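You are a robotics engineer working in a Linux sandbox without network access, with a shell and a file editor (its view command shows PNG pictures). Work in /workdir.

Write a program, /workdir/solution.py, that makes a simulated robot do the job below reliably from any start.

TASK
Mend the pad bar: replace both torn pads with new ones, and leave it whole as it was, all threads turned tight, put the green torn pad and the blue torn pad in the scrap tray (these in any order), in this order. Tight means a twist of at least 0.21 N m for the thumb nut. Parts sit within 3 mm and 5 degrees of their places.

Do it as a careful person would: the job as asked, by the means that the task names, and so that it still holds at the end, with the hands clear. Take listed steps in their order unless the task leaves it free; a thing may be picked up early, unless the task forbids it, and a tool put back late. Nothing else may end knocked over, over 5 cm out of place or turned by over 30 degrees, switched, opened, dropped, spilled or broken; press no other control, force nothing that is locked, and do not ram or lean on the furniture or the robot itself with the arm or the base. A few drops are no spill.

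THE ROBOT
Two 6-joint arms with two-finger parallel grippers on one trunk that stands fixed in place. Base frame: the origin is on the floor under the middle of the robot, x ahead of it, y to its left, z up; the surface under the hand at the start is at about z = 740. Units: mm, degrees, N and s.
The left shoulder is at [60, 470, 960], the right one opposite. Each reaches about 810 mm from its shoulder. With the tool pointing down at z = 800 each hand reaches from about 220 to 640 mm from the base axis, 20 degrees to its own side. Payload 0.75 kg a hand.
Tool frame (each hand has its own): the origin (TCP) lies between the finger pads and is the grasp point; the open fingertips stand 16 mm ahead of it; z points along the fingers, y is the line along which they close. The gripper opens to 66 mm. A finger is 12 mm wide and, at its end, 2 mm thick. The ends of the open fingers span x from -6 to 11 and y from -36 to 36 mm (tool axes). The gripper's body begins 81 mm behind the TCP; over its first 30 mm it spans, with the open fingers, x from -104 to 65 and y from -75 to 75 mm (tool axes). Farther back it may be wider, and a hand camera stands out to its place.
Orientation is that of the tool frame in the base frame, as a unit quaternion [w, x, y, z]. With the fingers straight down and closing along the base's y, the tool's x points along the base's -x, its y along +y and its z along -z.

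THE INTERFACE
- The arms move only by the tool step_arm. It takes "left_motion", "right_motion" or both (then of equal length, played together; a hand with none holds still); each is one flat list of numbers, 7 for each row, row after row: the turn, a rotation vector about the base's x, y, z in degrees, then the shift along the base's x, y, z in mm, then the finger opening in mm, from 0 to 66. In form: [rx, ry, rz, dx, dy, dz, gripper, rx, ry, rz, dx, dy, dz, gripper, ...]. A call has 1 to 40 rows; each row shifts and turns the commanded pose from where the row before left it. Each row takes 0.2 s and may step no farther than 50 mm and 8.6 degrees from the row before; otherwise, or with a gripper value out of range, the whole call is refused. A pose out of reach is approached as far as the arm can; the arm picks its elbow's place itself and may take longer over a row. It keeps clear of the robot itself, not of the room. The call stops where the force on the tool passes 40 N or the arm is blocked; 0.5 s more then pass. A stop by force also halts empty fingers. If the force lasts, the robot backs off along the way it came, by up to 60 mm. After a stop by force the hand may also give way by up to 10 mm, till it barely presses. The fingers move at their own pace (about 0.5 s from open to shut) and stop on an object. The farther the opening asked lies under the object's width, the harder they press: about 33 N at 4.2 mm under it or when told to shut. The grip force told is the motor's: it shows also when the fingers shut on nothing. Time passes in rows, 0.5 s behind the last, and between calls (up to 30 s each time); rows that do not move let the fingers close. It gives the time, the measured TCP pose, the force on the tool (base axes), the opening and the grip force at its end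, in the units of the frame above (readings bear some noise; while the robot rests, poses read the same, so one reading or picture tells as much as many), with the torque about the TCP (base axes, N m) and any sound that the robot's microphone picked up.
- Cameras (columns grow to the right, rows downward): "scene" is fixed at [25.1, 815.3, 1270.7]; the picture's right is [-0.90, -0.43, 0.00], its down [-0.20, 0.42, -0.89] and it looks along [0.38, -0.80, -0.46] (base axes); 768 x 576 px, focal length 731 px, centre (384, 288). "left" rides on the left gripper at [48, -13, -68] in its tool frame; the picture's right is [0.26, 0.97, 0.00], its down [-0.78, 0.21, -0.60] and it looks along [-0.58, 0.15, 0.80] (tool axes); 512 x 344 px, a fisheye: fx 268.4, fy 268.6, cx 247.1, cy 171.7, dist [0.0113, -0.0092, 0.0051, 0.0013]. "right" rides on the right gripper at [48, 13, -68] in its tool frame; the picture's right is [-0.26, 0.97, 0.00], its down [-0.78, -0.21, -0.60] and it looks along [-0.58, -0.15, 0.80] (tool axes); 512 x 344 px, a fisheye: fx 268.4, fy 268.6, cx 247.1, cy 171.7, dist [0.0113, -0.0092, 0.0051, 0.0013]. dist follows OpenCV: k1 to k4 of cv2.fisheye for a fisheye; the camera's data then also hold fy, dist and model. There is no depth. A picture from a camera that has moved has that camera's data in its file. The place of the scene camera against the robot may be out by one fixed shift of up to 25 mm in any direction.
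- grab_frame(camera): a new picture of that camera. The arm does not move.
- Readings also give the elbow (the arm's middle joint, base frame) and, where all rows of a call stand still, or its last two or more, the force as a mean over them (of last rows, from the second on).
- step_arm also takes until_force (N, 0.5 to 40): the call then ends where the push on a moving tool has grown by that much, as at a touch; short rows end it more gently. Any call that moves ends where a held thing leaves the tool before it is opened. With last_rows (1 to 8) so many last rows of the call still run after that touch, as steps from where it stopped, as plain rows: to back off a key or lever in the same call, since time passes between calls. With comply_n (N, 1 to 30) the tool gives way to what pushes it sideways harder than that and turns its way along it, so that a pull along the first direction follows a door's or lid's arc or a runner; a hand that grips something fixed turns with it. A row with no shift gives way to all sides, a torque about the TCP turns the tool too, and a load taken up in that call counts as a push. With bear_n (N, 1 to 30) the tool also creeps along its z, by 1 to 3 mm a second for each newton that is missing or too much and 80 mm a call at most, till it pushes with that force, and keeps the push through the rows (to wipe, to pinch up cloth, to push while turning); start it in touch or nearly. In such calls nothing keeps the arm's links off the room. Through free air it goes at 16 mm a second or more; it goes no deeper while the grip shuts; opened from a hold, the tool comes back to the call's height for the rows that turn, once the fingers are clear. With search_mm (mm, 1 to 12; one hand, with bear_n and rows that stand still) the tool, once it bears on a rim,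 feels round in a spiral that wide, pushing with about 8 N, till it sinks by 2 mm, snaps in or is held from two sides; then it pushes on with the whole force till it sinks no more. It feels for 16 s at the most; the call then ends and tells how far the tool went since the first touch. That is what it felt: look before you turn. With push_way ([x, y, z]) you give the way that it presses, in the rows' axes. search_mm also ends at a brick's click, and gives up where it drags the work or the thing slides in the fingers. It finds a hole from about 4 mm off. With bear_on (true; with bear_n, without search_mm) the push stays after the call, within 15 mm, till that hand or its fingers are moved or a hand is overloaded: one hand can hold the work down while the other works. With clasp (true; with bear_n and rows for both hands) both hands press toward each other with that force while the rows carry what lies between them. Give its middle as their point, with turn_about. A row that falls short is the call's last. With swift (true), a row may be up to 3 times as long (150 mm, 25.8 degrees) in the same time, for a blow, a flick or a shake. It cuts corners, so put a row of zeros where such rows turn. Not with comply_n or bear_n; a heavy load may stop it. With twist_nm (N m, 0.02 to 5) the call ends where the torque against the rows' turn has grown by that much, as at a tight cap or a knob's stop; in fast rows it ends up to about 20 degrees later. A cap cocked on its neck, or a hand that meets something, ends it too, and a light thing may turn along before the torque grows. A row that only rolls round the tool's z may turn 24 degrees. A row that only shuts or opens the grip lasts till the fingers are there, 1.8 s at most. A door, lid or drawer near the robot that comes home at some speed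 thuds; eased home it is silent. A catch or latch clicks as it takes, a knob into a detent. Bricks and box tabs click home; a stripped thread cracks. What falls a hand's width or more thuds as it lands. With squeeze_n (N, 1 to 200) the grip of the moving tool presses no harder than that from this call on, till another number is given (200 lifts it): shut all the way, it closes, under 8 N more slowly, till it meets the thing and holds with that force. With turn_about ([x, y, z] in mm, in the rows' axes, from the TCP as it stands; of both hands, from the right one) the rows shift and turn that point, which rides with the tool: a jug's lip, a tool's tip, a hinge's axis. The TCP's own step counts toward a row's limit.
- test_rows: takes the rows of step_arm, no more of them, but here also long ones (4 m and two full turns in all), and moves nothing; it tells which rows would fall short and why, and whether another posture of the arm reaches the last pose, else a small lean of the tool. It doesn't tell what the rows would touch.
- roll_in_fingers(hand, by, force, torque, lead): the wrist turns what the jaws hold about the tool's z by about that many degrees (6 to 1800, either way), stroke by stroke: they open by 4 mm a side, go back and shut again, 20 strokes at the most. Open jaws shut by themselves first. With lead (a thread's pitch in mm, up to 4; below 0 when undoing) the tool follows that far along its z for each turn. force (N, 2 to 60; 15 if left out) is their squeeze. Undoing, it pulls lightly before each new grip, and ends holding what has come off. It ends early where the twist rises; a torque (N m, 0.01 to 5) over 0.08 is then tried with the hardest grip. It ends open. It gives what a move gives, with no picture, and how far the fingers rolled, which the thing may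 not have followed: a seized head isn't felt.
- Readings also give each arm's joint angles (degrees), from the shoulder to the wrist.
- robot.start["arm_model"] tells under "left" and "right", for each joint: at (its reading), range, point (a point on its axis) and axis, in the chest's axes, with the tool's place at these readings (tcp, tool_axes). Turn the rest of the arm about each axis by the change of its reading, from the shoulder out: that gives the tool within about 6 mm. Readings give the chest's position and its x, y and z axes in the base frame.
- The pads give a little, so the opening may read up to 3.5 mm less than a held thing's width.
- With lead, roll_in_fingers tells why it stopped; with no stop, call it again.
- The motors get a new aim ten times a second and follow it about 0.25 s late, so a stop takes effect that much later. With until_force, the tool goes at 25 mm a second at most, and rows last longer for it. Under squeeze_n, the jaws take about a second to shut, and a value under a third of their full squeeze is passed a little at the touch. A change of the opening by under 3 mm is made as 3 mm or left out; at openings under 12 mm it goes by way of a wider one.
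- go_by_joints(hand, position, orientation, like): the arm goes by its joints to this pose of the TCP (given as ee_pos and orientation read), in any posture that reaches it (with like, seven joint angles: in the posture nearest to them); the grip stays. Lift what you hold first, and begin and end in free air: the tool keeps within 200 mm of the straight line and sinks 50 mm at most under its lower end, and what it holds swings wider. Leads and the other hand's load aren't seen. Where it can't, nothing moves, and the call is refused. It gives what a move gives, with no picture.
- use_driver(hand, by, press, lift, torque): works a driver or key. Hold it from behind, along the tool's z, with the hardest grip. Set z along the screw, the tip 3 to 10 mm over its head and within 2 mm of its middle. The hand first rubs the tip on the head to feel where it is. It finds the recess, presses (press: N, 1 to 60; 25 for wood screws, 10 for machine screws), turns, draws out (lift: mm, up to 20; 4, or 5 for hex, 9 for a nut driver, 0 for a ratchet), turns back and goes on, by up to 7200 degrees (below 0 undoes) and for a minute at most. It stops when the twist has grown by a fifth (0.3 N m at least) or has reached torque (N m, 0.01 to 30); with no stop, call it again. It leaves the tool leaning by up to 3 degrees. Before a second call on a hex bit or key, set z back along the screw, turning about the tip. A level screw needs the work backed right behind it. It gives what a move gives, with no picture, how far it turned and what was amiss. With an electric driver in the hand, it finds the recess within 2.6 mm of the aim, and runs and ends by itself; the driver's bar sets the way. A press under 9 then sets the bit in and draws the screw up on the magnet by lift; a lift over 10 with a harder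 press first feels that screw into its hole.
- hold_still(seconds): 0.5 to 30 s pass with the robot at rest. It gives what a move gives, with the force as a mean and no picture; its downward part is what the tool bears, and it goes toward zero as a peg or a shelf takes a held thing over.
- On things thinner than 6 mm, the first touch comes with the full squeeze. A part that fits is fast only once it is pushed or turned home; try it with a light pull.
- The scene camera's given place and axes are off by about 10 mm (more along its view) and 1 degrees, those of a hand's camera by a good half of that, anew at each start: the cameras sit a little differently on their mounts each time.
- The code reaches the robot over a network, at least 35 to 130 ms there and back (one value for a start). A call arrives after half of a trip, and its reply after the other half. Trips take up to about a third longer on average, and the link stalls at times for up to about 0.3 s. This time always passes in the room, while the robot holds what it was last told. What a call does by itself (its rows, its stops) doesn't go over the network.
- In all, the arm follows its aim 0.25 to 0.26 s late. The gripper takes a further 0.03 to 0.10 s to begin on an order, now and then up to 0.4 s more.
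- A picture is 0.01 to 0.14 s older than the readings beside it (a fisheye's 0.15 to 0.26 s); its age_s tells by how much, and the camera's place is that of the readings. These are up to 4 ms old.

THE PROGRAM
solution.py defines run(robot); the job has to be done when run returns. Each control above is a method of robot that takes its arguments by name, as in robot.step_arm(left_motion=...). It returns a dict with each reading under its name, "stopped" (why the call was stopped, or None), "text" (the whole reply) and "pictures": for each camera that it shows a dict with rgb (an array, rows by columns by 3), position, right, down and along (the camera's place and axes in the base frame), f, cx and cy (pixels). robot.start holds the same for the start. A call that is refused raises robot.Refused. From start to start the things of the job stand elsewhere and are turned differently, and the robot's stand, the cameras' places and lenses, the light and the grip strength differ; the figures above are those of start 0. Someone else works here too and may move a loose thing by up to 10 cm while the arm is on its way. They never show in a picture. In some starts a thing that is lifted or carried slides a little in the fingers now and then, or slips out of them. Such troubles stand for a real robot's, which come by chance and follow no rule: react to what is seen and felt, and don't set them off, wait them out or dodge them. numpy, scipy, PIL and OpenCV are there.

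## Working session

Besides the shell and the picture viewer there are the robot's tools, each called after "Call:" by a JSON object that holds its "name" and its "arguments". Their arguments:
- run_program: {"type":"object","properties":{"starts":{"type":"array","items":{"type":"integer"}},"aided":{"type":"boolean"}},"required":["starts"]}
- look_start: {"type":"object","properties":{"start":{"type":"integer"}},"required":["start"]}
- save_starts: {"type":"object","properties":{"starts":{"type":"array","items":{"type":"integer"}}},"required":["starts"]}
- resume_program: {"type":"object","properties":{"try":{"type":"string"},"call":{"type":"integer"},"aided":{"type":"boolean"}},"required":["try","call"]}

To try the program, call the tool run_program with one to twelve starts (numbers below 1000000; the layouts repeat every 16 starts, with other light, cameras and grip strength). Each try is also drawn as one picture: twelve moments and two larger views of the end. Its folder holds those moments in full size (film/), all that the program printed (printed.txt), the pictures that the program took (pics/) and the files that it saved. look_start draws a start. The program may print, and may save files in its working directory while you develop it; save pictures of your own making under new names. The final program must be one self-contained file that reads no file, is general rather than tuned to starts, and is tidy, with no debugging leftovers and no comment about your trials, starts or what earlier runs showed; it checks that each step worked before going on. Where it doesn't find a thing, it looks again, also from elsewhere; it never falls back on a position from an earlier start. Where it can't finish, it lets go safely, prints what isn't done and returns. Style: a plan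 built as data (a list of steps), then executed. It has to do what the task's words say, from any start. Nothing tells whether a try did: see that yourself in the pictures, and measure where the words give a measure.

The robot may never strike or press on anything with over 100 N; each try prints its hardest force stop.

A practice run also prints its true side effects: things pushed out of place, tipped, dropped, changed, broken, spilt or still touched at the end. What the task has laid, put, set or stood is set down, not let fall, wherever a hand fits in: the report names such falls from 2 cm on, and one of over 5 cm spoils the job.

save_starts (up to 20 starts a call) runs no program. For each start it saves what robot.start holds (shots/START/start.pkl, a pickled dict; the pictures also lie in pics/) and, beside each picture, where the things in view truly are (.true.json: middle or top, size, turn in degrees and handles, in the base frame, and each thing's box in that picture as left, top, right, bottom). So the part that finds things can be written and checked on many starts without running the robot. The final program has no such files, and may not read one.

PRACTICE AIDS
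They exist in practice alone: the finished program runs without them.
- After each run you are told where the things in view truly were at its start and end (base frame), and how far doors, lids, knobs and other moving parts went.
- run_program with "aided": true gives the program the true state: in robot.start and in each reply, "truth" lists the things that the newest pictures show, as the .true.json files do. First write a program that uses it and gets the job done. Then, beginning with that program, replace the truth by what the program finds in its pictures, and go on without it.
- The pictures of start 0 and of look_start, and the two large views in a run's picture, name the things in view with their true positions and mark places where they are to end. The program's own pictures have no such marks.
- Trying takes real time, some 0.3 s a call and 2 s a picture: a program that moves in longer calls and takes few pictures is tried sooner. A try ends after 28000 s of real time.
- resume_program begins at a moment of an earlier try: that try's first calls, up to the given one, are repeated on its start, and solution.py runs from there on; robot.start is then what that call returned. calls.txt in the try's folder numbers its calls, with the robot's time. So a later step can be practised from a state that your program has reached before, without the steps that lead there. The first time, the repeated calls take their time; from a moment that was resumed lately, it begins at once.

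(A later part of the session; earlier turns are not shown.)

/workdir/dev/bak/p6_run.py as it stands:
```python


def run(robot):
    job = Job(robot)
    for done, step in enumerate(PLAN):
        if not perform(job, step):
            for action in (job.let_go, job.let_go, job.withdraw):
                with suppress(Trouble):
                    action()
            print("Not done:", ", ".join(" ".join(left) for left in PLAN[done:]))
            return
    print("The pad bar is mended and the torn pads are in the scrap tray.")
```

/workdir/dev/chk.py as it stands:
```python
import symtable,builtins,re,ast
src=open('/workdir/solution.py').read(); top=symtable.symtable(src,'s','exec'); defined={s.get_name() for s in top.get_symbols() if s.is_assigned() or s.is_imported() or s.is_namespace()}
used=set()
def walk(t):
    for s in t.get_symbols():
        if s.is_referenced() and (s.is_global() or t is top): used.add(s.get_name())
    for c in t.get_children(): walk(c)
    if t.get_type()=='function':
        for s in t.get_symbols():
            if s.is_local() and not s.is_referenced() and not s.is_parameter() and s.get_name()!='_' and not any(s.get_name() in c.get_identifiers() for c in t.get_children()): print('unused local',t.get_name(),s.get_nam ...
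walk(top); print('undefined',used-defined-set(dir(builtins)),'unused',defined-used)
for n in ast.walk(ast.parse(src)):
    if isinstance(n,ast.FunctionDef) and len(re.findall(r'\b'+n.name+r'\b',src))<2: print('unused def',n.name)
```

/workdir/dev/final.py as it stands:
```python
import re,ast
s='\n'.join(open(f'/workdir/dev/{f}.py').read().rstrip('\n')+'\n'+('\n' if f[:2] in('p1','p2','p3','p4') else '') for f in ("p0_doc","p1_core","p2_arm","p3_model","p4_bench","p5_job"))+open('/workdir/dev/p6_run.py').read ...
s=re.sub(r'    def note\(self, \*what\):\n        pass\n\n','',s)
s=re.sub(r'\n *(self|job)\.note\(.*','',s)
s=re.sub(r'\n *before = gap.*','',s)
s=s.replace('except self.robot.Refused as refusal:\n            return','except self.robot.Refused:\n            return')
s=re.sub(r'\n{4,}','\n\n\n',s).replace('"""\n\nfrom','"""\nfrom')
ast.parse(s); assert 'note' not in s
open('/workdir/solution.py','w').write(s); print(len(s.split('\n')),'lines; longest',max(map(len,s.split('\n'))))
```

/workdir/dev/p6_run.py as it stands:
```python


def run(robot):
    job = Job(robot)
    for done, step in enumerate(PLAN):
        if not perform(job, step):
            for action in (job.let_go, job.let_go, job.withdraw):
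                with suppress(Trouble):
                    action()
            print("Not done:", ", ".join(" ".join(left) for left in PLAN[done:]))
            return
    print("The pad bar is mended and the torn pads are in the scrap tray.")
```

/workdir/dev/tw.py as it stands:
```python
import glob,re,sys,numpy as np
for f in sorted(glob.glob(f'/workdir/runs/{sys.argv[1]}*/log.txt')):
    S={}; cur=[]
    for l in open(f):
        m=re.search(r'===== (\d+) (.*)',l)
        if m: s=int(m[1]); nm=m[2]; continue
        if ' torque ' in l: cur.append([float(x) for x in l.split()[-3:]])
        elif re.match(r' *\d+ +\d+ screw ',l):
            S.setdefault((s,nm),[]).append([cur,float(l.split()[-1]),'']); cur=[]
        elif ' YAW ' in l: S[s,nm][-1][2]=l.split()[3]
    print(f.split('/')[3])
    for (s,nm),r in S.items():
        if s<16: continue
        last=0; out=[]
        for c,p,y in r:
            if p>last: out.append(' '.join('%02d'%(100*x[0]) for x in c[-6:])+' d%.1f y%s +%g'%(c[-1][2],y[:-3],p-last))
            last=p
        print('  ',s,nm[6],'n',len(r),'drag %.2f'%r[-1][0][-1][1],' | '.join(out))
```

```bash
cd /workdir && python3 dev/final.py; python3 dev/chk.py; awk 'length>120' solution.py | wc -l; wc -l solution.py; diff solution.py dev/bak/final_061.py; cp solution.py dev/bak/final_063.py
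```

```text
1973 lines; longest 120
unused local __init__ light
unused local __init__ vivid
unused local hit y
unused local misses D
unused local edges moved
unused local __post_init__ axis
unused local ways ends
unused local spot space
unused local spot sole
unused local spot shared
unused local tray_places bodies
unused local tray_places sides
unused local tray_places height
undefined set() unused {'FINGER_HULLS', 't', 'run'}
unused def __post_init__
0
1972 solution.py
820d819
<     repeats: tuple = (0,)         # the shifts along its y at which it looks nearly the same
895c894
<     slack=(2, 2.2, 2), weight=.9, flips=True, repeats=(0, -64, 64, -128, 128))
---
>     slack=(2, 2.2, 2), weight=.9, flips=True)
1103,1104c1102,1105
<         """Finds a thing that stands on the table, anywhere or within so far of where it was or seems to be."""
<         kind, finds, others = thing.kind, [], self.bodies(thing) + views[0].held()
---
>         """Finds a thing that stands on the table, anywhere or within so far of where it was."""
>         kind = thing.kind
>         low, high = AREA if within is None else (thing.T[:2, 3] - within, thing.T[:2, 3] + within)
>         T, score = self.sight(thing, views, low, high)
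1106,1114c1107,1111
<         for y in kind.repeats:
<             low, high = AREA if within is None else apply(thing.T, Y * y)[:2] + np.c_[list(BOTH)] * within
<             T, score = self.sight(thing, views, low, high)
<             fit = fit_bodies(views, thing.bodies(T), others, T[:3, 3], prior, (8, 5, 3, 3))
<             if score >= .45 and fit.found >= 15 and fit.share >= .3:
<                 finds.append((score * fit.share, fit.D @ T))
<         if finds:
<             self.stand(thing, max(finds, key=lambda find: find[0])[1])
<         return bool(finds)
---
>         fit = fit_bodies(views, thing.bodies(T), self.bodies(thing) + views[0].held(), T[:3, 3], prior, (8, 5, 3, 3))
>         if score < .45 or fit.found < 15 or fit.share < .3:
>             return False
>         self.stand(thing, fit.D @ T)
>         return True
```

Call:
{"name": "run_program", "arguments": {"starts": [219,220,222,223,224,225,226,227,228,229,230,233]}}

```text
start 219: the program ran to its end; ended at 1349 s after 930 calls; force stops 0; side effects: none; picture: runs/063_start219/film.png
truly, at the start (base frame, mm): silicone pad middle [297.0, -62.0, 763.0], turned 155.0 degrees; silicone pad middle [385.0, 132.0, 783.0], turned -90.0 degrees; silicone pad middle [385.0, 68.0, 783.0], turned -90.0 degrees; silicone pad middle [256.0, -304.0, 763.0], turned -79.0 degrees; clamp plate middle [385.0, 100.0, 776.0], turned -90.0 degrees; steel spacer middle [385.0, 242.0, 792.0], turned -90.0 degrees; steel spacer middle [385.0, -42.0, 792.0], turned -90.0 degrees; thumb nut middle [385.0, 242.0, 813.0], turned -90.0 degrees; thumb nut middle [385.0, -42.0, 813.0], turned -90.0 degrees; torn pad middle [385.0, 196.0, 783.0], turned -90.0 degrees; torn pad middle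 [385.0, 4.0, 783.0], turned -90.0 degrees; scrap tray top [460.0, -225.0, 744.0], turned -90.0 degrees; pad bar leaflet middle [541.0, 173.0, 873.0], turned -90.0 degrees; scrap tray middle [460.0, -225.0, 755.0], turned -90.0 degrees
truly, at the end (base frame, mm): silicone pad middle [386.0, 195.0, 783.0], turned 90.0 degrees; silicone pad middle [385.0, 132.0, 783.0], turned -90.0 degrees; silicone pad middle [385.0, 68.0, 783.0], turned -90.0 degrees; silicone pad middle [385.0, 4.0, 783.0], turned 180.0 degrees; clamp plate middle [385.0, 100.0, 776.0], turned -90.0 degrees; steel spacer middle [385.0, 241.0, 792.0], turned -150.0 degrees; steel spacer middle [385.0, -42.0, 792.0], turned -29.0 degrees; thumb nut middle [385.0, 242.0, 813.0], turned -115.0 degrees; thumb nut middle [385.0, -42.0, 813.0], turned 104.0 degrees; torn pad middle [450.0, -257.0, 767.0], turned -150.0 degrees; torn pad middle [471.0, -190.0, 767.0], turned -30.0 degrees; scrap tray top [460.0, -225.0, 744.0], turned -90.0 degrees; scrap tray middle [460.0, -225.0, 755.0], turned -90.0 degrees; pad bar leaflet middle [541.0, 173.0, 873.0], turned -90.0 degrees
The pad bar is mended and the torn pads are in the scrap tray.

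start 220: the program ran to its end; ended at 1588 s after 1124 calls; force stops 0; side effects: none; picture: runs/063_start220/film.png
truly, at the start (base frame, mm): silicone pad middle [255.0, 72.0, 763.0], turned -86.0 degrees; silicone pad middle [385.0, 232.0, 783.0], turned -90.0 degrees; silicone pad middle [385.0, 168.0, 783.0], turned -90.0 degrees; silicone pad middle [354.0, -103.0, 763.0], turned -65.0 degrees; clamp plate middle [385.0, 200.0, 776.0], turned -90.0 degrees; steel spacer middle [385.0, 342.0, 792.0], turned -90.0 degrees; steel spacer middle [385.0, 58.0, 792.0], turned -90.0 degrees; thumb nut middle [385.0, 342.0, 813.0], turned -90.0 degrees; thumb nut middle [385.0, 58.0, 813.0], turned -90.0 degrees; torn pad middle [385.0, 296.0, 783.0], turned -90.0 degrees; torn pad middle [385.0, 104.0, 783.0], turned -90.0 degrees; scrap tray top [460.0, -125.0, 744.0], turned -90.0 degrees; scrap tray middle [460.0, -125.0, 755.0], turned -90.0 degrees; pad bar leaflet middle [654.0, 307.0, 873.0], turned -74.0 degrees
truly, at the end (base frame, mm): silicone pad middle [385.0, 296.0, 783.0], turned 180.0 degrees; silicone pad middle [385.0, 232.0, 783.0], turned -90.0 degrees; silicone pad middle [385.0, 168.0, 783.0], turned -90.0 degrees; silicone pad middle [386.0, 103.0, 783.0], turned -90.0 degrees; clamp plate middle [385.0, 199.0, 776.0], turned -90.0 degrees; steel spacer middle [385.0, 341.0, 792.0], turned -150.0 degrees; steel spacer middle [384.0, 57.0, 792.0], turned -161.0 degrees; thumb nut middle [385.0, 342.0, 813.0], turned 147.0 degrees; thumb nut middle [385.0, 58.0, 813.0], turned 98.0 degrees; torn pad middle [449.0, -156.0, 767.0], turned -45.0 degrees; torn pad middle [450.0, -79.0, 767.0], turned -15.0 degrees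; scrap tray middle [461.0, -125.0, 755.0], turned -90.0 degrees; pad bar leaflet middle [654.0, 307.0, 873.0], turned -74.0 degrees
fit left spacer: the left arm stopped: the held thing left the tool
The pad bar is mended and the torn pads are in the scrap tray.

start 222: the program ran to its end; ended at 1742 s after 1183 calls; force stops 0; side effects: none; picture: runs/063_start222/film.png
truly, at the start (base frame, mm): silicone pad middle [280.0, 6.0, 763.0], turned 115.0 degrees; silicone pad middle [435.0, 132.0, 783.0], turned -90.0 degrees; silicone pad middle [435.0, 68.0, 783.0], turned -90.0 degrees; silicone pad middle [367.0, -260.0, 763.0], turned -136.0 degrees; clamp plate middle [435.0, 100.0, 776.0], turned -90.0 degrees; steel spacer middle [435.0, 242.0, 792.0], turned -90.0 degrees; steel spacer middle [435.0, -42.0, 792.0], turned -90.0 degrees; thumb nut middle [435.0, 242.0, 813.0], turned -90.0 degrees; thumb nut middle [435.0, -42.0, 813.0], turned -90.0 degrees; torn pad middle [435.0, 196.0, 783.0], turned -90.0 degrees; torn pad middle [435.0, 4.0, 783.0], turned -90.0 degrees; scrap tray top [510.0, -225.0, 744.0], turned -90.0 degrees; scrap tray middle [510.0, -225.0, 755.0], turned -90.0 degrees
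truly, at the end (base frame, mm): silicone pad middle [435.0, 195.0, 783.0], turned 90.0 degrees; silicone pad middle [435.0, 132.0, 783.0], turned -90.0 degrees; silicone pad middle [435.0, 68.0, 783.0], turned -90.0 degrees; silicone pad middle [436.0, 4.0, 783.0], turned 180.0 degrees; clamp plate middle [435.0, 100.0, 776.0], turned -90.0 degrees; steel spacer middle [434.0, -42.0, 792.0], turned -97.0 degrees; thumb nut middle [435.0, 242.0, 813.0], turned -121.0 degrees; thumb nut middle [435.0, -42.0, 813.0], turned 105.0 degrees; torn pad middle [499.0, -258.0, 767.0], turned -150.0 degrees; torn pad middle [501.0, -192.0, 767.0], turned 0.0 degrees; scrap tray middle [510.0, -225.0, 755.0], turned -90.0 degrees
fit left spacer: the left arm stopped: the held thing left the tool
The pad bar is mended and the torn pads are in the scrap tray.

start 223: the program ran to its end; ended at 1432 s after 1004 calls; force stops 0; side effects: none; picture: runs/063_start223/film.png
truly, at the start (base frame, mm): silicone pad middle [253.0, -99.0, 763.0], turned -2.0 degrees; silicone pad middle [385.0, 132.0, 783.0], turned -90.0 degrees; silicone pad middle [385.0, 68.0, 783.0], turned -90.0 degrees; silicone pad middle [298.0, 130.0, 763.0], turned -94.0 degrees; clamp plate middle [385.0, 100.0, 776.0], turned -90.0 degrees; steel spacer middle [385.0, 242.0, 792.0], turned -90.0 degrees; steel spacer middle [385.0, -42.0, 792.0], turned -90.0 degrees; thumb nut middle [385.0, 242.0, 813.0], turned -90.0 degrees; thumb nut middle [385.0, -42.0, 813.0], turned -90.0 degrees; torn pad middle [385.0, 196.0, 783.0], turned -90.0 degrees; torn pad middle [385.0, 4.0, 783.0], turned -90.0 degrees; scrap tray top [460.0, -225.0, 744.0], turned -90.0 degrees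; pad bar leaflet middle [602.0, 115.0, 873.0], turned -81.0 degrees; scrap tray middle [460.0, -225.0, 755.0], turned -90.0 degrees
truly, at the end (base frame, mm): silicone pad middle [386.0, 195.0, 783.0], turned 0.0 degrees; silicone pad middle [385.0, 132.0, 783.0], turned -90.0 degrees; silicone pad middle [385.0, 68.0, 783.0], turned -90.0 degrees; silicone pad middle [384.0, 4.0, 783.0], turned -180.0 degrees; clamp plate middle [385.0, 100.0, 776.0], turned -90.0 degrees; steel spacer middle [384.0, 242.0, 792.0], turned -151.0 degrees; steel spacer middle [384.0, -42.0, 792.0], turned -51.0 degrees; thumb nut middle [385.0, 242.0, 813.0], turned -66.0 degrees; thumb nut middle [385.0, -42.0, 813.0], turned 58.0 degrees; torn pad middle [449.0, -257.0, 767.0], turned 30.0 degrees; torn pad middle [449.0, -181.0, 767.0], turned -15.0 degrees; scrap tray top [460.0, -225.0, 744.0], turned -90.0 degrees; scrap tray middle [460.0, -225.0, 755.0], turned -90.0 degrees
fit plate: the left arm stopped: the held thing left the tool
The pad bar is mended and the torn pads are in the scrap tray.

start 224: the program ran to its end; ended at 1393 s after 975 calls; force stops 0; side effects: none; picture: runs/063_start224/film.png
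truly, at the start (base frame, mm): silicone pad middle [280.0, 40.0, 763.0], turned 159.0 degrees; silicone pad middle [435.0, 232.0, 783.0], turned -90.0 degrees; silicone pad middle [435.0, 168.0, 783.0], turned -90.0 degrees; silicone pad middle [365.0, -190.0, 763.0], turned 163.0 degrees; clamp plate middle [435.0, 200.0, 776.0], turned -90.0 degrees; steel spacer middle [435.0, 342.0, 792.0], turned -90.0 degrees; steel spacer middle [435.0, 58.0, 792.0], turned -90.0 degrees; thumb nut middle [435.0, 342.0, 813.0], turned -90.0 degrees; thumb nut middle [435.0, 58.0, 813.0], turned -90.0 degrees; torn pad middle [435.0, 296.0, 783.0], turned -90.0 degrees; torn pad middle [435.0, 104.0, 783.0], turned -90.0 degrees; scrap tray top [510.0, -125.0, 744.0], turned -90.0 degrees; scrap tray middle [510.0, -125.0, 755.0], turned -90.0 degrees; pad bar leaflet middle [668.0, 259.0, 873.0], turned -86.0 degrees
truly, at the end (base frame, mm): silicone pad middle [435.0, 296.0, 783.0], turned 90.0 degrees; silicone pad middle [435.0, 232.0, 783.0], turned -90.0 degrees; silicone pad middle [435.0, 168.0, 783.0], turned -90.0 degrees; silicone pad middle [436.0, 104.0, 783.0], turned 180.0 degrees; clamp plate middle [435.0, 201.0, 776.0], turned -90.0 degrees; steel spacer middle [435.0, 342.0, 792.0], turned -123.0 degrees; steel spacer middle [434.0, 58.0, 792.0], turned 175.0 degrees; thumb nut middle [435.0, 342.0, 813.0], turned -4.0 degrees; thumb nut middle [435.0, 58.0, 813.0], turned -98.0 degrees; torn pad middle [489.0, -158.0, 767.0], turned -180.0 degrees; torn pad middle [512.0, -91.0, 767.0], turned -120.0 degrees; scrap tray middle [510.0, -125.0, 755.0], turned -90.0 degrees; pad bar leaflet middle [668.0, 259.0, 873.0], turned -86.0 degrees
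The pad bar is mended and the torn pads are in the scrap tray.

start 225: the program ran to its end; ended at 1354 s after 959 calls; force stops 0; side effects: none; picture: runs/063_start225/film.png
truly, at the start (base frame, mm): silicone pad middle [594.0, 130.0, 763.0], turned 72.0 degrees; silicone pad middle [485.0, 232.0, 783.0], turned -90.0 degrees; silicone pad middle [485.0, 168.0, 783.0], turned -90.0 degrees; silicone pad middle [407.0, 136.0, 763.0], turned 85.0 degrees; clamp plate middle [485.0, 200.0, 776.0], turned -90.0 degrees; steel spacer middle [485.0, 342.0, 792.0], turned -90.0 degrees; steel spacer middle [485.0, 58.0, 792.0], turned -90.0 degrees; thumb nut middle [485.0, 342.0, 813.0], turned -90.0 degrees; thumb nut middle [485.0, 58.0, 813.0], turned -90.0 degrees; torn pad middle [485.0, 296.0, 783.0], turned -90.0 degrees; torn pad middle [485.0, 104.0, 783.0], turned -90.0 degrees; scrap tray top [422.0, -204.0, 744.0], turned -149.0 degrees; scrap tray middle [422.0, -204.0, 755.0], turned -149.0 degrees
truly, at the end (base frame, mm): silicone pad middle [486.0, 296.0, 783.0], turned 0.0 degrees; silicone pad middle [485.0, 232.0, 783.0], turned -90.0 degrees; silicone pad middle [485.0, 168.0, 783.0], turned -90.0 degrees; silicone pad middle [486.0, 103.0, 783.0], turned 0.0 degrees; clamp plate middle [485.0, 200.0, 776.0], turned -90.0 degrees; steel spacer middle [484.0, 342.0, 792.0], turned -121.0 degrees; steel spacer middle [485.0, 57.0, 792.0], turned 55.0 degrees; thumb nut middle [485.0, 342.0, 813.0], turned -15.0 degrees; thumb nut middle [485.0, 58.0, 813.0], turned -48.0 degrees; torn pad middle [458.0, -196.0, 767.0], turned -149.0 degrees; torn pad middle [412.0, -223.0, 767.0], turned -59.0 degrees; scrap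 tray top [423.0, -204.0, 744.0], turned -149.0 degrees; scrap tray middle [423.0, -204.0, 755.0], turned -149.0 degrees
fit left spacer: the left spacer is not where it was
The pad bar is mended and the torn pads are in the scrap tray.

start 226: the program ran to its end; ended at 1456 s after 1012 calls; force stops 0; side effects: none; picture: runs/063_start226/film.png
truly, at the start (base frame, mm): silicone pad middle [377.0, 39.0, 763.0], turned -57.0 degrees; silicone pad middle [485.0, 82.0, 783.0], turned -90.0 degrees; silicone pad middle [485.0, 18.0, 783.0], turned -90.0 degrees; silicone pad middle [315.0, -82.0, 763.0], turned -107.0 degrees; clamp plate middle [485.0, 50.0, 776.0], turned -90.0 degrees; steel spacer middle [485.0, 192.0, 792.0], turned -90.0 degrees; steel spacer middle [485.0, -92.0, 792.0], turned -90.0 degrees; thumb nut middle [485.0, 192.0, 813.0], turned -90.0 degrees; thumb nut middle [485.0, -92.0, 813.0], turned -90.0 degrees; torn pad middle [485.0, 146.0, 783.0], turned -90.0 degrees; torn pad middle [485.0, -46.0, 783.0], turned -90.0 degrees; scrap tray top [452.0, -359.0, 744.0], turned -96.0 degrees; scrap tray middle [452.0, -359.0, 755.0], turned -96.0 degrees
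truly, at the end (base frame, mm): silicone pad middle [484.0, 146.0, 783.0], turned -90.0 degrees; silicone pad middle [485.0, 82.0, 783.0], turned -90.0 degrees; silicone pad middle [485.0, 18.0, 783.0], turned -90.0 degrees; silicone pad middle [484.0, -46.0, 783.0], turned 0.0 degrees; clamp plate middle [485.0, 50.0, 776.0], turned -90.0 degrees; steel spacer middle [485.0, 191.0, 792.0], turned -91.0 degrees; steel spacer middle [485.0, -93.0, 792.0], turned -60.0 degrees; thumb nut middle [485.0, 192.0, 813.0], turned 57.0 degrees; thumb nut middle [485.0, -92.0, 813.0], turned 73.0 degrees; torn pad middle [467.0, -328.0, 767.0], turned -156.0 degrees; torn pad middle [461.0, -391.0, 767.0], turned -20.0 degrees; scrap tray top [452.0, -359.0, 744.0], turned -96.0 degrees; scrap tray middle [452.0, -359.0, 755.0], turned -96.0 degrees
The pad bar is mended and the torn pads are in the scrap tray.

start 227: the program ran to its end; ended at 1797 s after 1233 calls; force stops 0; side effects: none; picture: runs/063_start227/film.png
truly, at the start (base frame, mm): silicone pad middle [418.0, -76.0, 763.0], turned -32.0 degrees; silicone pad middle [485.0, 232.0, 783.0], turned -90.0 degrees; silicone pad middle [485.0, 168.0, 783.0], turned -90.0 degrees; silicone pad middle [440.0, -233.0, 763.0], turned 130.0 degrees; clamp plate middle [485.0, 200.0, 776.0], turned -90.0 degrees; steel spacer middle [485.0, 342.0, 792.0], turned -90.0 degrees; steel spacer middle [485.0, 58.0, 792.0], turned -90.0 degrees; thumb nut middle [485.0, 342.0, 813.0], turned -90.0 degrees; thumb nut middle [485.0, 58.0, 813.0], turned -90.0 degrees; torn pad middle [485.0, 296.0, 783.0], turned -90.0 degrees; torn pad middle [485.0, 104.0, 783.0], turned -90.0 degrees;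 scrap tray top [560.0, -125.0, 744.0], turned -90.0 degrees; scrap tray middle [560.0, -125.0, 755.0], turned -90.0 degrees; pad bar leaflet middle [690.0, 265.0, 873.0], turned -88.0 degrees
truly, at the end (base frame, mm): silicone pad middle [485.0, 295.0, 783.0], turned 90.0 degrees; silicone pad middle [485.0, 232.0, 783.0], turned -90.0 degrees; silicone pad middle [485.0, 168.0, 783.0], turned -90.0 degrees; silicone pad middle [485.0, 103.0, 783.0], turned 90.0 degrees; clamp plate middle [484.0, 200.0, 776.0], turned -90.0 degrees; steel spacer middle [485.0, 343.0, 792.0], turned -150.0 degrees; steel spacer middle [485.0, 57.0, 792.0], turned -94.0 degrees; thumb nut middle [485.0, 342.0, 813.0], turned -59.0 degrees; thumb nut middle [485.0, 58.0, 813.0], turned -105.0 degrees; torn pad middle [539.0, -156.0, 767.0], turned -180.0 degrees; torn pad middle [571.0, -93.0, 767.0], turned -44.0 degrees; scrap tray top [560.0, -125.0, 744.0], turned -90.0 degrees; pad bar leaflet middle [690.0, 265.0, 873.0], turned -88.0 degrees
The pad bar is mended and the torn pads are in the scrap tray.

start 228: the program ran to its end; ended at 1339 s after 959 calls; force stops 0; side effects: none; picture: runs/063_start228/film.png
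truly, at the start (base frame, mm): silicone pad middle [329.0, -63.0, 763.0], turned 80.0 degrees; silicone pad middle [435.0, 82.0, 783.0], turned -90.0 degrees; silicone pad middle [435.0, 18.0, 783.0], turned -90.0 degrees; silicone pad middle [555.0, -112.0, 763.0], turned -47.0 degrees; clamp plate middle [435.0, 50.0, 776.0], turned -90.0 degrees; steel spacer middle [435.0, 192.0, 792.0], turned -90.0 degrees; steel spacer middle [435.0, -92.0, 792.0], turned -90.0 degrees; thumb nut middle [435.0, 192.0, 813.0], turned -90.0 degrees; thumb nut middle [435.0, -92.0, 813.0], turned -90.0 degrees; torn pad middle [435.0, 146.0, 783.0], turned -90.0 degrees; torn pad middle [435.0, -46.0, 783.0], turned -90.0 degrees; scrap tray top [418.0, -342.0, 744.0], turned 105.0 degrees; scrap tray middle [418.0, -342.0, 755.0], turned 105.0 degrees; pad bar leaflet middle [650.0, 185.0, 873.0], turned -73.0 degrees
truly, at the end (base frame, mm): silicone pad middle [435.0, 146.0, 783.0], turned 90.0 degrees; silicone pad middle [435.0, 82.0, 783.0], turned -90.0 degrees; silicone pad middle [435.0, 18.0, 783.0], turned -90.0 degrees; silicone pad middle [435.0, -46.0, 783.0], turned 0.0 degrees; clamp plate middle [435.0, 50.0, 776.0], turned -90.0 degrees; steel spacer middle [435.0, 191.0, 792.0], turned -91.0 degrees; steel spacer middle [434.0, -93.0, 792.0], turned -74.0 degrees; thumb nut middle [435.0, 192.0, 813.0], turned 24.0 degrees; thumb nut middle [435.0, -92.0, 813.0], turned 45.0 degrees; torn pad middle [431.0, -304.0, 767.0], turned -75.0 degrees; torn pad middle [448.0, -368.0, 767.0], turned -75.0 degrees; scrap tray top [418.0, -342.0, 744.0], turned 105.0 degrees; scrap tray middle [418.0, -342.0, 755.0], turned 105.0 degrees
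The pad bar is mended and the torn pads are in the scrap tray.

start 229: the program ran to its end; ended at 1485 s after 1000 calls; force stops 0; side effects: none; picture: runs/063_start229/film.png
truly, at the start (base frame, mm): silicone pad middle [339.0, 184.0, 763.0], turned -72.0 degrees; silicone pad middle [435.0, 132.0, 783.0], turned -90.0 degrees; silicone pad middle [435.0, 68.0, 783.0], turned -90.0 degrees; silicone pad middle [310.0, -348.0, 763.0], turned -50.0 degrees; clamp plate middle [435.0, 100.0, 776.0], turned -90.0 degrees; steel spacer middle [435.0, 242.0, 792.0], turned -90.0 degrees; steel spacer middle [435.0, -42.0, 792.0], turned -90.0 degrees; thumb nut middle [435.0, 242.0, 813.0], turned -90.0 degrees; thumb nut middle [435.0, -42.0, 813.0], turned -90.0 degrees; torn pad middle [435.0, 196.0, 783.0], turned -90.0 degrees; torn pad middle [435.0, 4.0, 783.0], turned -90.0 degrees; scrap tray top [510.0, -225.0, 744.0], turned -90.0 degrees; pad bar leaflet middle [606.0, 173.0, 873.0], turned -92.0 degrees; scrap tray middle [510.0, -225.0, 755.0], turned -90.0 degrees
truly, at the end (base frame, mm): silicone pad middle [436.0, 195.0, 783.0], turned -90.0 degrees; silicone pad middle [435.0, 132.0, 783.0], turned -90.0 degrees; silicone pad middle [435.0, 68.0, 783.0], turned -90.0 degrees; silicone pad middle [435.0, 4.0, 783.0], turned -180.0 degrees; clamp plate middle [435.0, 99.0, 776.0], turned -90.0 degrees; steel spacer middle [435.0, 241.0, 792.0], turned -91.0 degrees; steel spacer middle [434.0, -42.0, 792.0], turned -141.0 degrees; thumb nut middle [435.0, 242.0, 813.0], turned -93.0 degrees; thumb nut middle [435.0, -42.0, 813.0], turned -162.0 degrees; torn pad middle [500.0, -255.0, 767.0], turned -150.0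 degrees; torn pad middle [500.0, -179.0, 767.0], turned -14.0 degrees; scrap tray top [510.0, -225.0, 744.0], turned -90.0 degrees; scrap tray middle [510.0, -225.0, 755.0], turned -90.0 degrees; pad bar leaflet middle [606.0, 173.0, 873.0], turned -92.0 degrees
fit new blue pad: the new blue pad is not where it was
The pad bar is mended and the torn pads are in the scrap tray.

start 230: the program ran to its end; ended at 1447 s after 977 calls; force stops 0; side effects: none; picture: runs/063_start230/film.png
truly, at the start (base frame, mm): silicone pad middle [230.0, -100.0, 763.0], turned 135.0 degrees; silicone pad middle [335.0, 182.0, 783.0], turned -90.0 degrees; silicone pad middle [335.0, 118.0, 783.0], turned -90.0 degrees; silicone pad middle [439.0, 152.0, 763.0], turned -63.0 degrees; clamp plate middle [335.0, 150.0, 776.0], turned -90.0 degrees; steel spacer middle [335.0, 292.0, 792.0], turned -90.0 degrees; steel spacer middle [335.0, 8.0, 792.0], turned -90.0 degrees; thumb nut middle [335.0, 292.0, 813.0], turned -90.0 degrees; thumb nut middle [335.0, 8.0, 813.0], turned -90.0 degrees; torn pad middle [335.0, 246.0, 783.0], turned -90.0 degrees; torn pad middle [335.0, 54.0, 783.0], turned -90.0 degrees; scrap tray top [326.0, -260.0, 744.0], turned -157.0 degrees; scrap tray middle [326.0, -260.0, 755.0], turned -157.0 degrees; pad bar leaflet middle [597.0, 158.0, 873.0], turned -88.0 degrees
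truly, at the end (base frame, mm): silicone pad middle [335.0, 246.0, 783.0], turned 90.0 degrees; silicone pad middle [335.0, 182.0, 783.0], turned -90.0 degrees; silicone pad middle [335.0, 118.0, 783.0], turned -90.0 degrees; silicone pad middle [335.0, 54.0, 783.0], turned 0.0 degrees; clamp plate middle [335.0, 151.0, 776.0], turned -90.0 degrees; steel spacer middle [335.0, 292.0, 792.0], turned -151.0 degrees; steel spacer middle [334.0, 8.0, 792.0], turned -60.0 degrees; thumb nut middle [335.0, 292.0, 813.0], turned -75.0 degrees; thumb nut middle [335.0, 8.0, 813.0], turned -2.0 degrees; torn pad middle [364.0, -231.0, 767.0], turned 39.0 degrees; torn pad middle [318.0, -264.0, 767.0], turned -51.0 degrees; scrap tray top [327.0, -259.0, 744.0], turned -157.0 degrees; scrap tray middle [327.0, -259.0, 755.0], turned -157.0 degrees; pad bar leaflet middle [597.0, 158.0, 873.0], turned -88.0 degrees
The pad bar is mended and the torn pads are in the scrap tray.

start 233: the program ran to its end; ended at 1554 s after 1099 calls; force stops 0; side effects: none; picture: runs/063_start233/film.png
truly, at the start (base frame, mm): silicone pad middle [284.0, -153.0, 763.0], turned -48.0 degrees; silicone pad middle [385.0, 82.0, 783.0], turned -90.0 degrees; silicone pad middle [385.0, 18.0, 783.0], turned -90.0 degrees; silicone pad middle [512.0, -85.0, 763.0], turned -109.0 degrees; clamp plate middle [385.0, 50.0, 776.0], turned -90.0 degrees; steel spacer middle [385.0, 192.0, 792.0], turned -90.0 degrees; steel spacer middle [385.0, -92.0, 792.0], turned -90.0 degrees; thumb nut middle [385.0, 192.0, 813.0], turned -90.0 degrees; thumb nut middle [385.0, -92.0, 813.0], turned -90.0 degrees; torn pad middle [385.0, 146.0, 783.0], turned -90.0 degrees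; torn pad middle [385.0, -46.0, 783.0], turned -90.0 degrees; scrap tray top [460.0, -275.0, 744.0], turned -90.0 degrees; scrap tray middle [460.0, -275.0, 755.0], turned -90.0 degrees; pad bar leaflet middle [663.0, 50.0, 873.0], turned -91.0 degrees
truly, at the end (base frame, mm): silicone pad middle [385.0, 145.0, 783.0], turned -90.0 degrees; silicone pad middle [385.0, 82.0, 783.0], turned -90.0 degrees; silicone pad middle [385.0, 18.0, 783.0], turned -90.0 degrees; silicone pad middle [384.0, -46.0, 783.0], turned 0.0 degrees; clamp plate middle [385.0, 50.0, 776.0], turned -90.0 degrees; steel spacer middle [385.0, 192.0, 792.0], turned -92.0 degrees; steel spacer middle [384.0, -93.0, 792.0], turned 113.0 degrees; thumb nut middle [385.0, 192.0, 813.0], turned 145.0 degrees; thumb nut middle [385.0, -92.0, 813.0], turned 83.0 degrees; torn pad middle [452.0, -241.0, 767.0], turned -149.0 degrees; torn pad middle [485.0, -308.0, 767.0], turned -89.0 degrees; scrap tray top [462.0, -274.0, 744.0], turned -90.0 degrees; scrap tray middle [462.0, -274.0, 755.0], turned -90.0 degrees
fit new blue pad: the new blue pad is not where it was
fit new blue pad: no hand can move the new blue pad
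fit plate: the left arm stopped: the held thing left the tool
The pad bar is mended and the torn pads are in the scrap tray.
```

View /workdir/runs/063_start222/film.png

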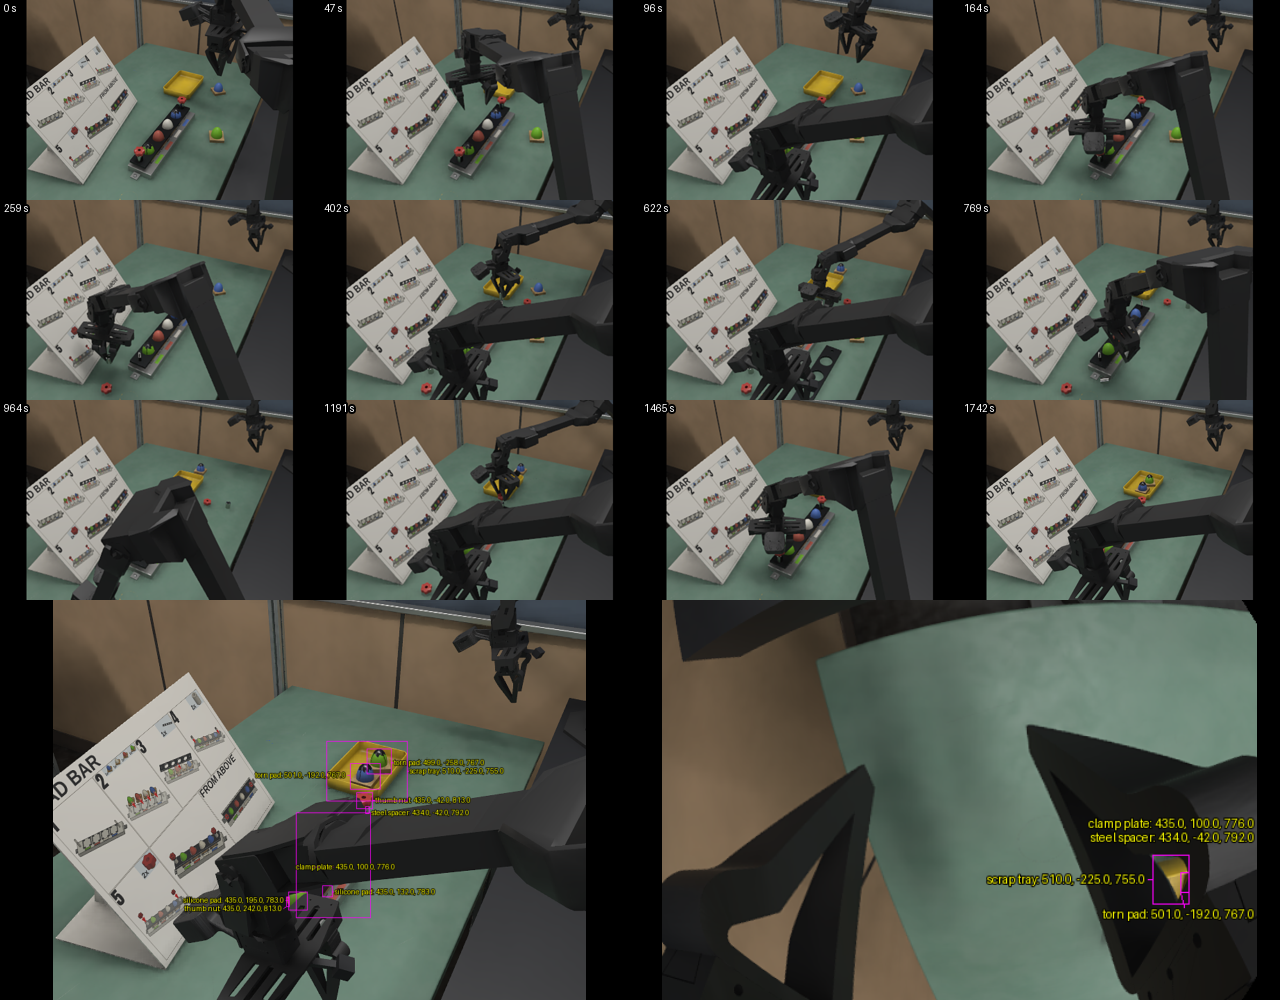

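```bash
cd /workdir; ls runs/063_start222 runs/063_start222/film; cat dev/rep.py | head -40; python3 dev/rep.py 063 2>&1 | tail -40; python3 dev/tw.py 063 2>&1 | tail -40
```

```text
runs/063_start222:
calls.txt
film
film.png
pics
printed.txt
solution.py

runs/063_start222/film:
00_0s.png
01_47s.png
02_96s.png
03_164s.png
04_259s.png
05_402s.png
06_622s.png
07_769s.png
08_964s.png
09_1191s.png
10_1465s.png
11_1742s.png
import sys,glob,re
for d in sorted(glob.glob('/workdir/runs/'+sys.argv[1]+'*')):
    L=open(d+'/log.txt').read().split('\n'); step=''; out=[]; ins=0
    for l in L:
        if '=====' in l: step=l.split('=====')[1].strip()
        if ' insert ' in l: ins+=1
        if 'TROUBLE' in l or 'Error' in l: out.append(f"  [{l.split()[0]}] {step}: {l.split('TROUBLE')[-1].strip()[:90]}")
    print(d.split('/')[-1],'last:',step,'calls',[l for l in L if l[:5].strip().isdigit()][-1].split()[:2],'inserts',ins); 
    if out: print('\n'.join(out[:int(sys.argv[2]) if len(sys.argv)>2 else 6]))
Traceback (most recent call last):
  File "/workdir/dev/rep.py", line 3, in <module>
    L=open(d+'/log.txt').read().split('\n'); step=''; out=[]; ins=0
      ~~~~^^^^^^^^^^^^^^
FileNotFoundError: [Errno 2] No such file or directory: '/workdir/runs/063_start219/log.txt'
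```

```bash
cd /workdir && cat dev/pm.py; ls runs/063_start222/pics | tail -30; tail -25 runs/063_start222/calls.txt | cut -c1-220
```

```text
import sys,glob,cv2,numpy as np
# pm.py run from to [cols scale] -> /tmp/g.png   (pictures of an unaided run)
run,a,b=sys.argv[1],int(sys.argv[2]),int(sys.argv[3]); n=int(sys.argv[4]) if len(sys.argv)>4 else 4; k=float(sys.argv[5]) if len(sys.argv)>5 else .75
fs=sorted((int(f.split('/')[-1].split('_')[0]),f) for f in glob.glob(f'/workdir/runs/{run}/pics/*.png') if 'scene' not in f); ims=[]
for c,f in fs:
    if a<=c<=b:
        im=cv2.resize(cv2.imread(f),None,fx=k,fy=k,interpolation=cv2.INTER_AREA if k<1 else cv2.INTER_CUBIC); cv2.putText(im,f.split('/')[-1][:-4],(3,14),0,.5,(0,255,255),1); ims.append(im)
while len(ims)%n: ims.append(ims[0]*0)
cv2.imwrite(sys.argv[6] if len(sys.argv)>6 else '/tmp/g.png',np.vstack([np.hstack(ims[i:i+n]) for i in range(0,len(ims),n)]))
757_right.json
757_right.png
762_right.json
762_right.png
765_right.json
765_right.png
774_right.json
774_right.png
777_right.json
777_right.png
785_right.json
785_right.png
790_right.json
790_right.png
793_right.json
793_right.png
898_right.json
898_right.png
904_left.json
904_left.png
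912_left.json
912_left.png
915_left.json
915_left.png
919_left.json
919_left.png
924_left.json
924_left.png
927_left.json
927_left.png
1159 1703.8 s grab_frame
1160 1706.9 s step_arm
1161 1707.7 s go_by_joints
1162 1707.8 s grab_frame
1163 1709.2 s step_arm
1164 1711.4 s step_arm
1165 1713.2 s step_arm
1166 1715.1 s step_arm
1167 1716.3 s step_arm
1168 1717.5 s step_arm
1169 1718.4 s step_arm
1170 1719.2 s step_arm
1171 1719.2 s grab_frame
1172 1725.8 s step_arm
1173 1726.6 s go_by_joints
1174 1726.6 s grab_frame
1175 1729.2 s step_arm
1176 1730.7 s step_arm
1177 1731.9 s step_arm
1178 1733.2 s step_arm
1179 1734.6 s step_arm
1180 1735.3 s step_arm
1181 1735.4 s grab_frame
1182 1741.6 s step_arm
1183 1742.4 s go_by_joints
```

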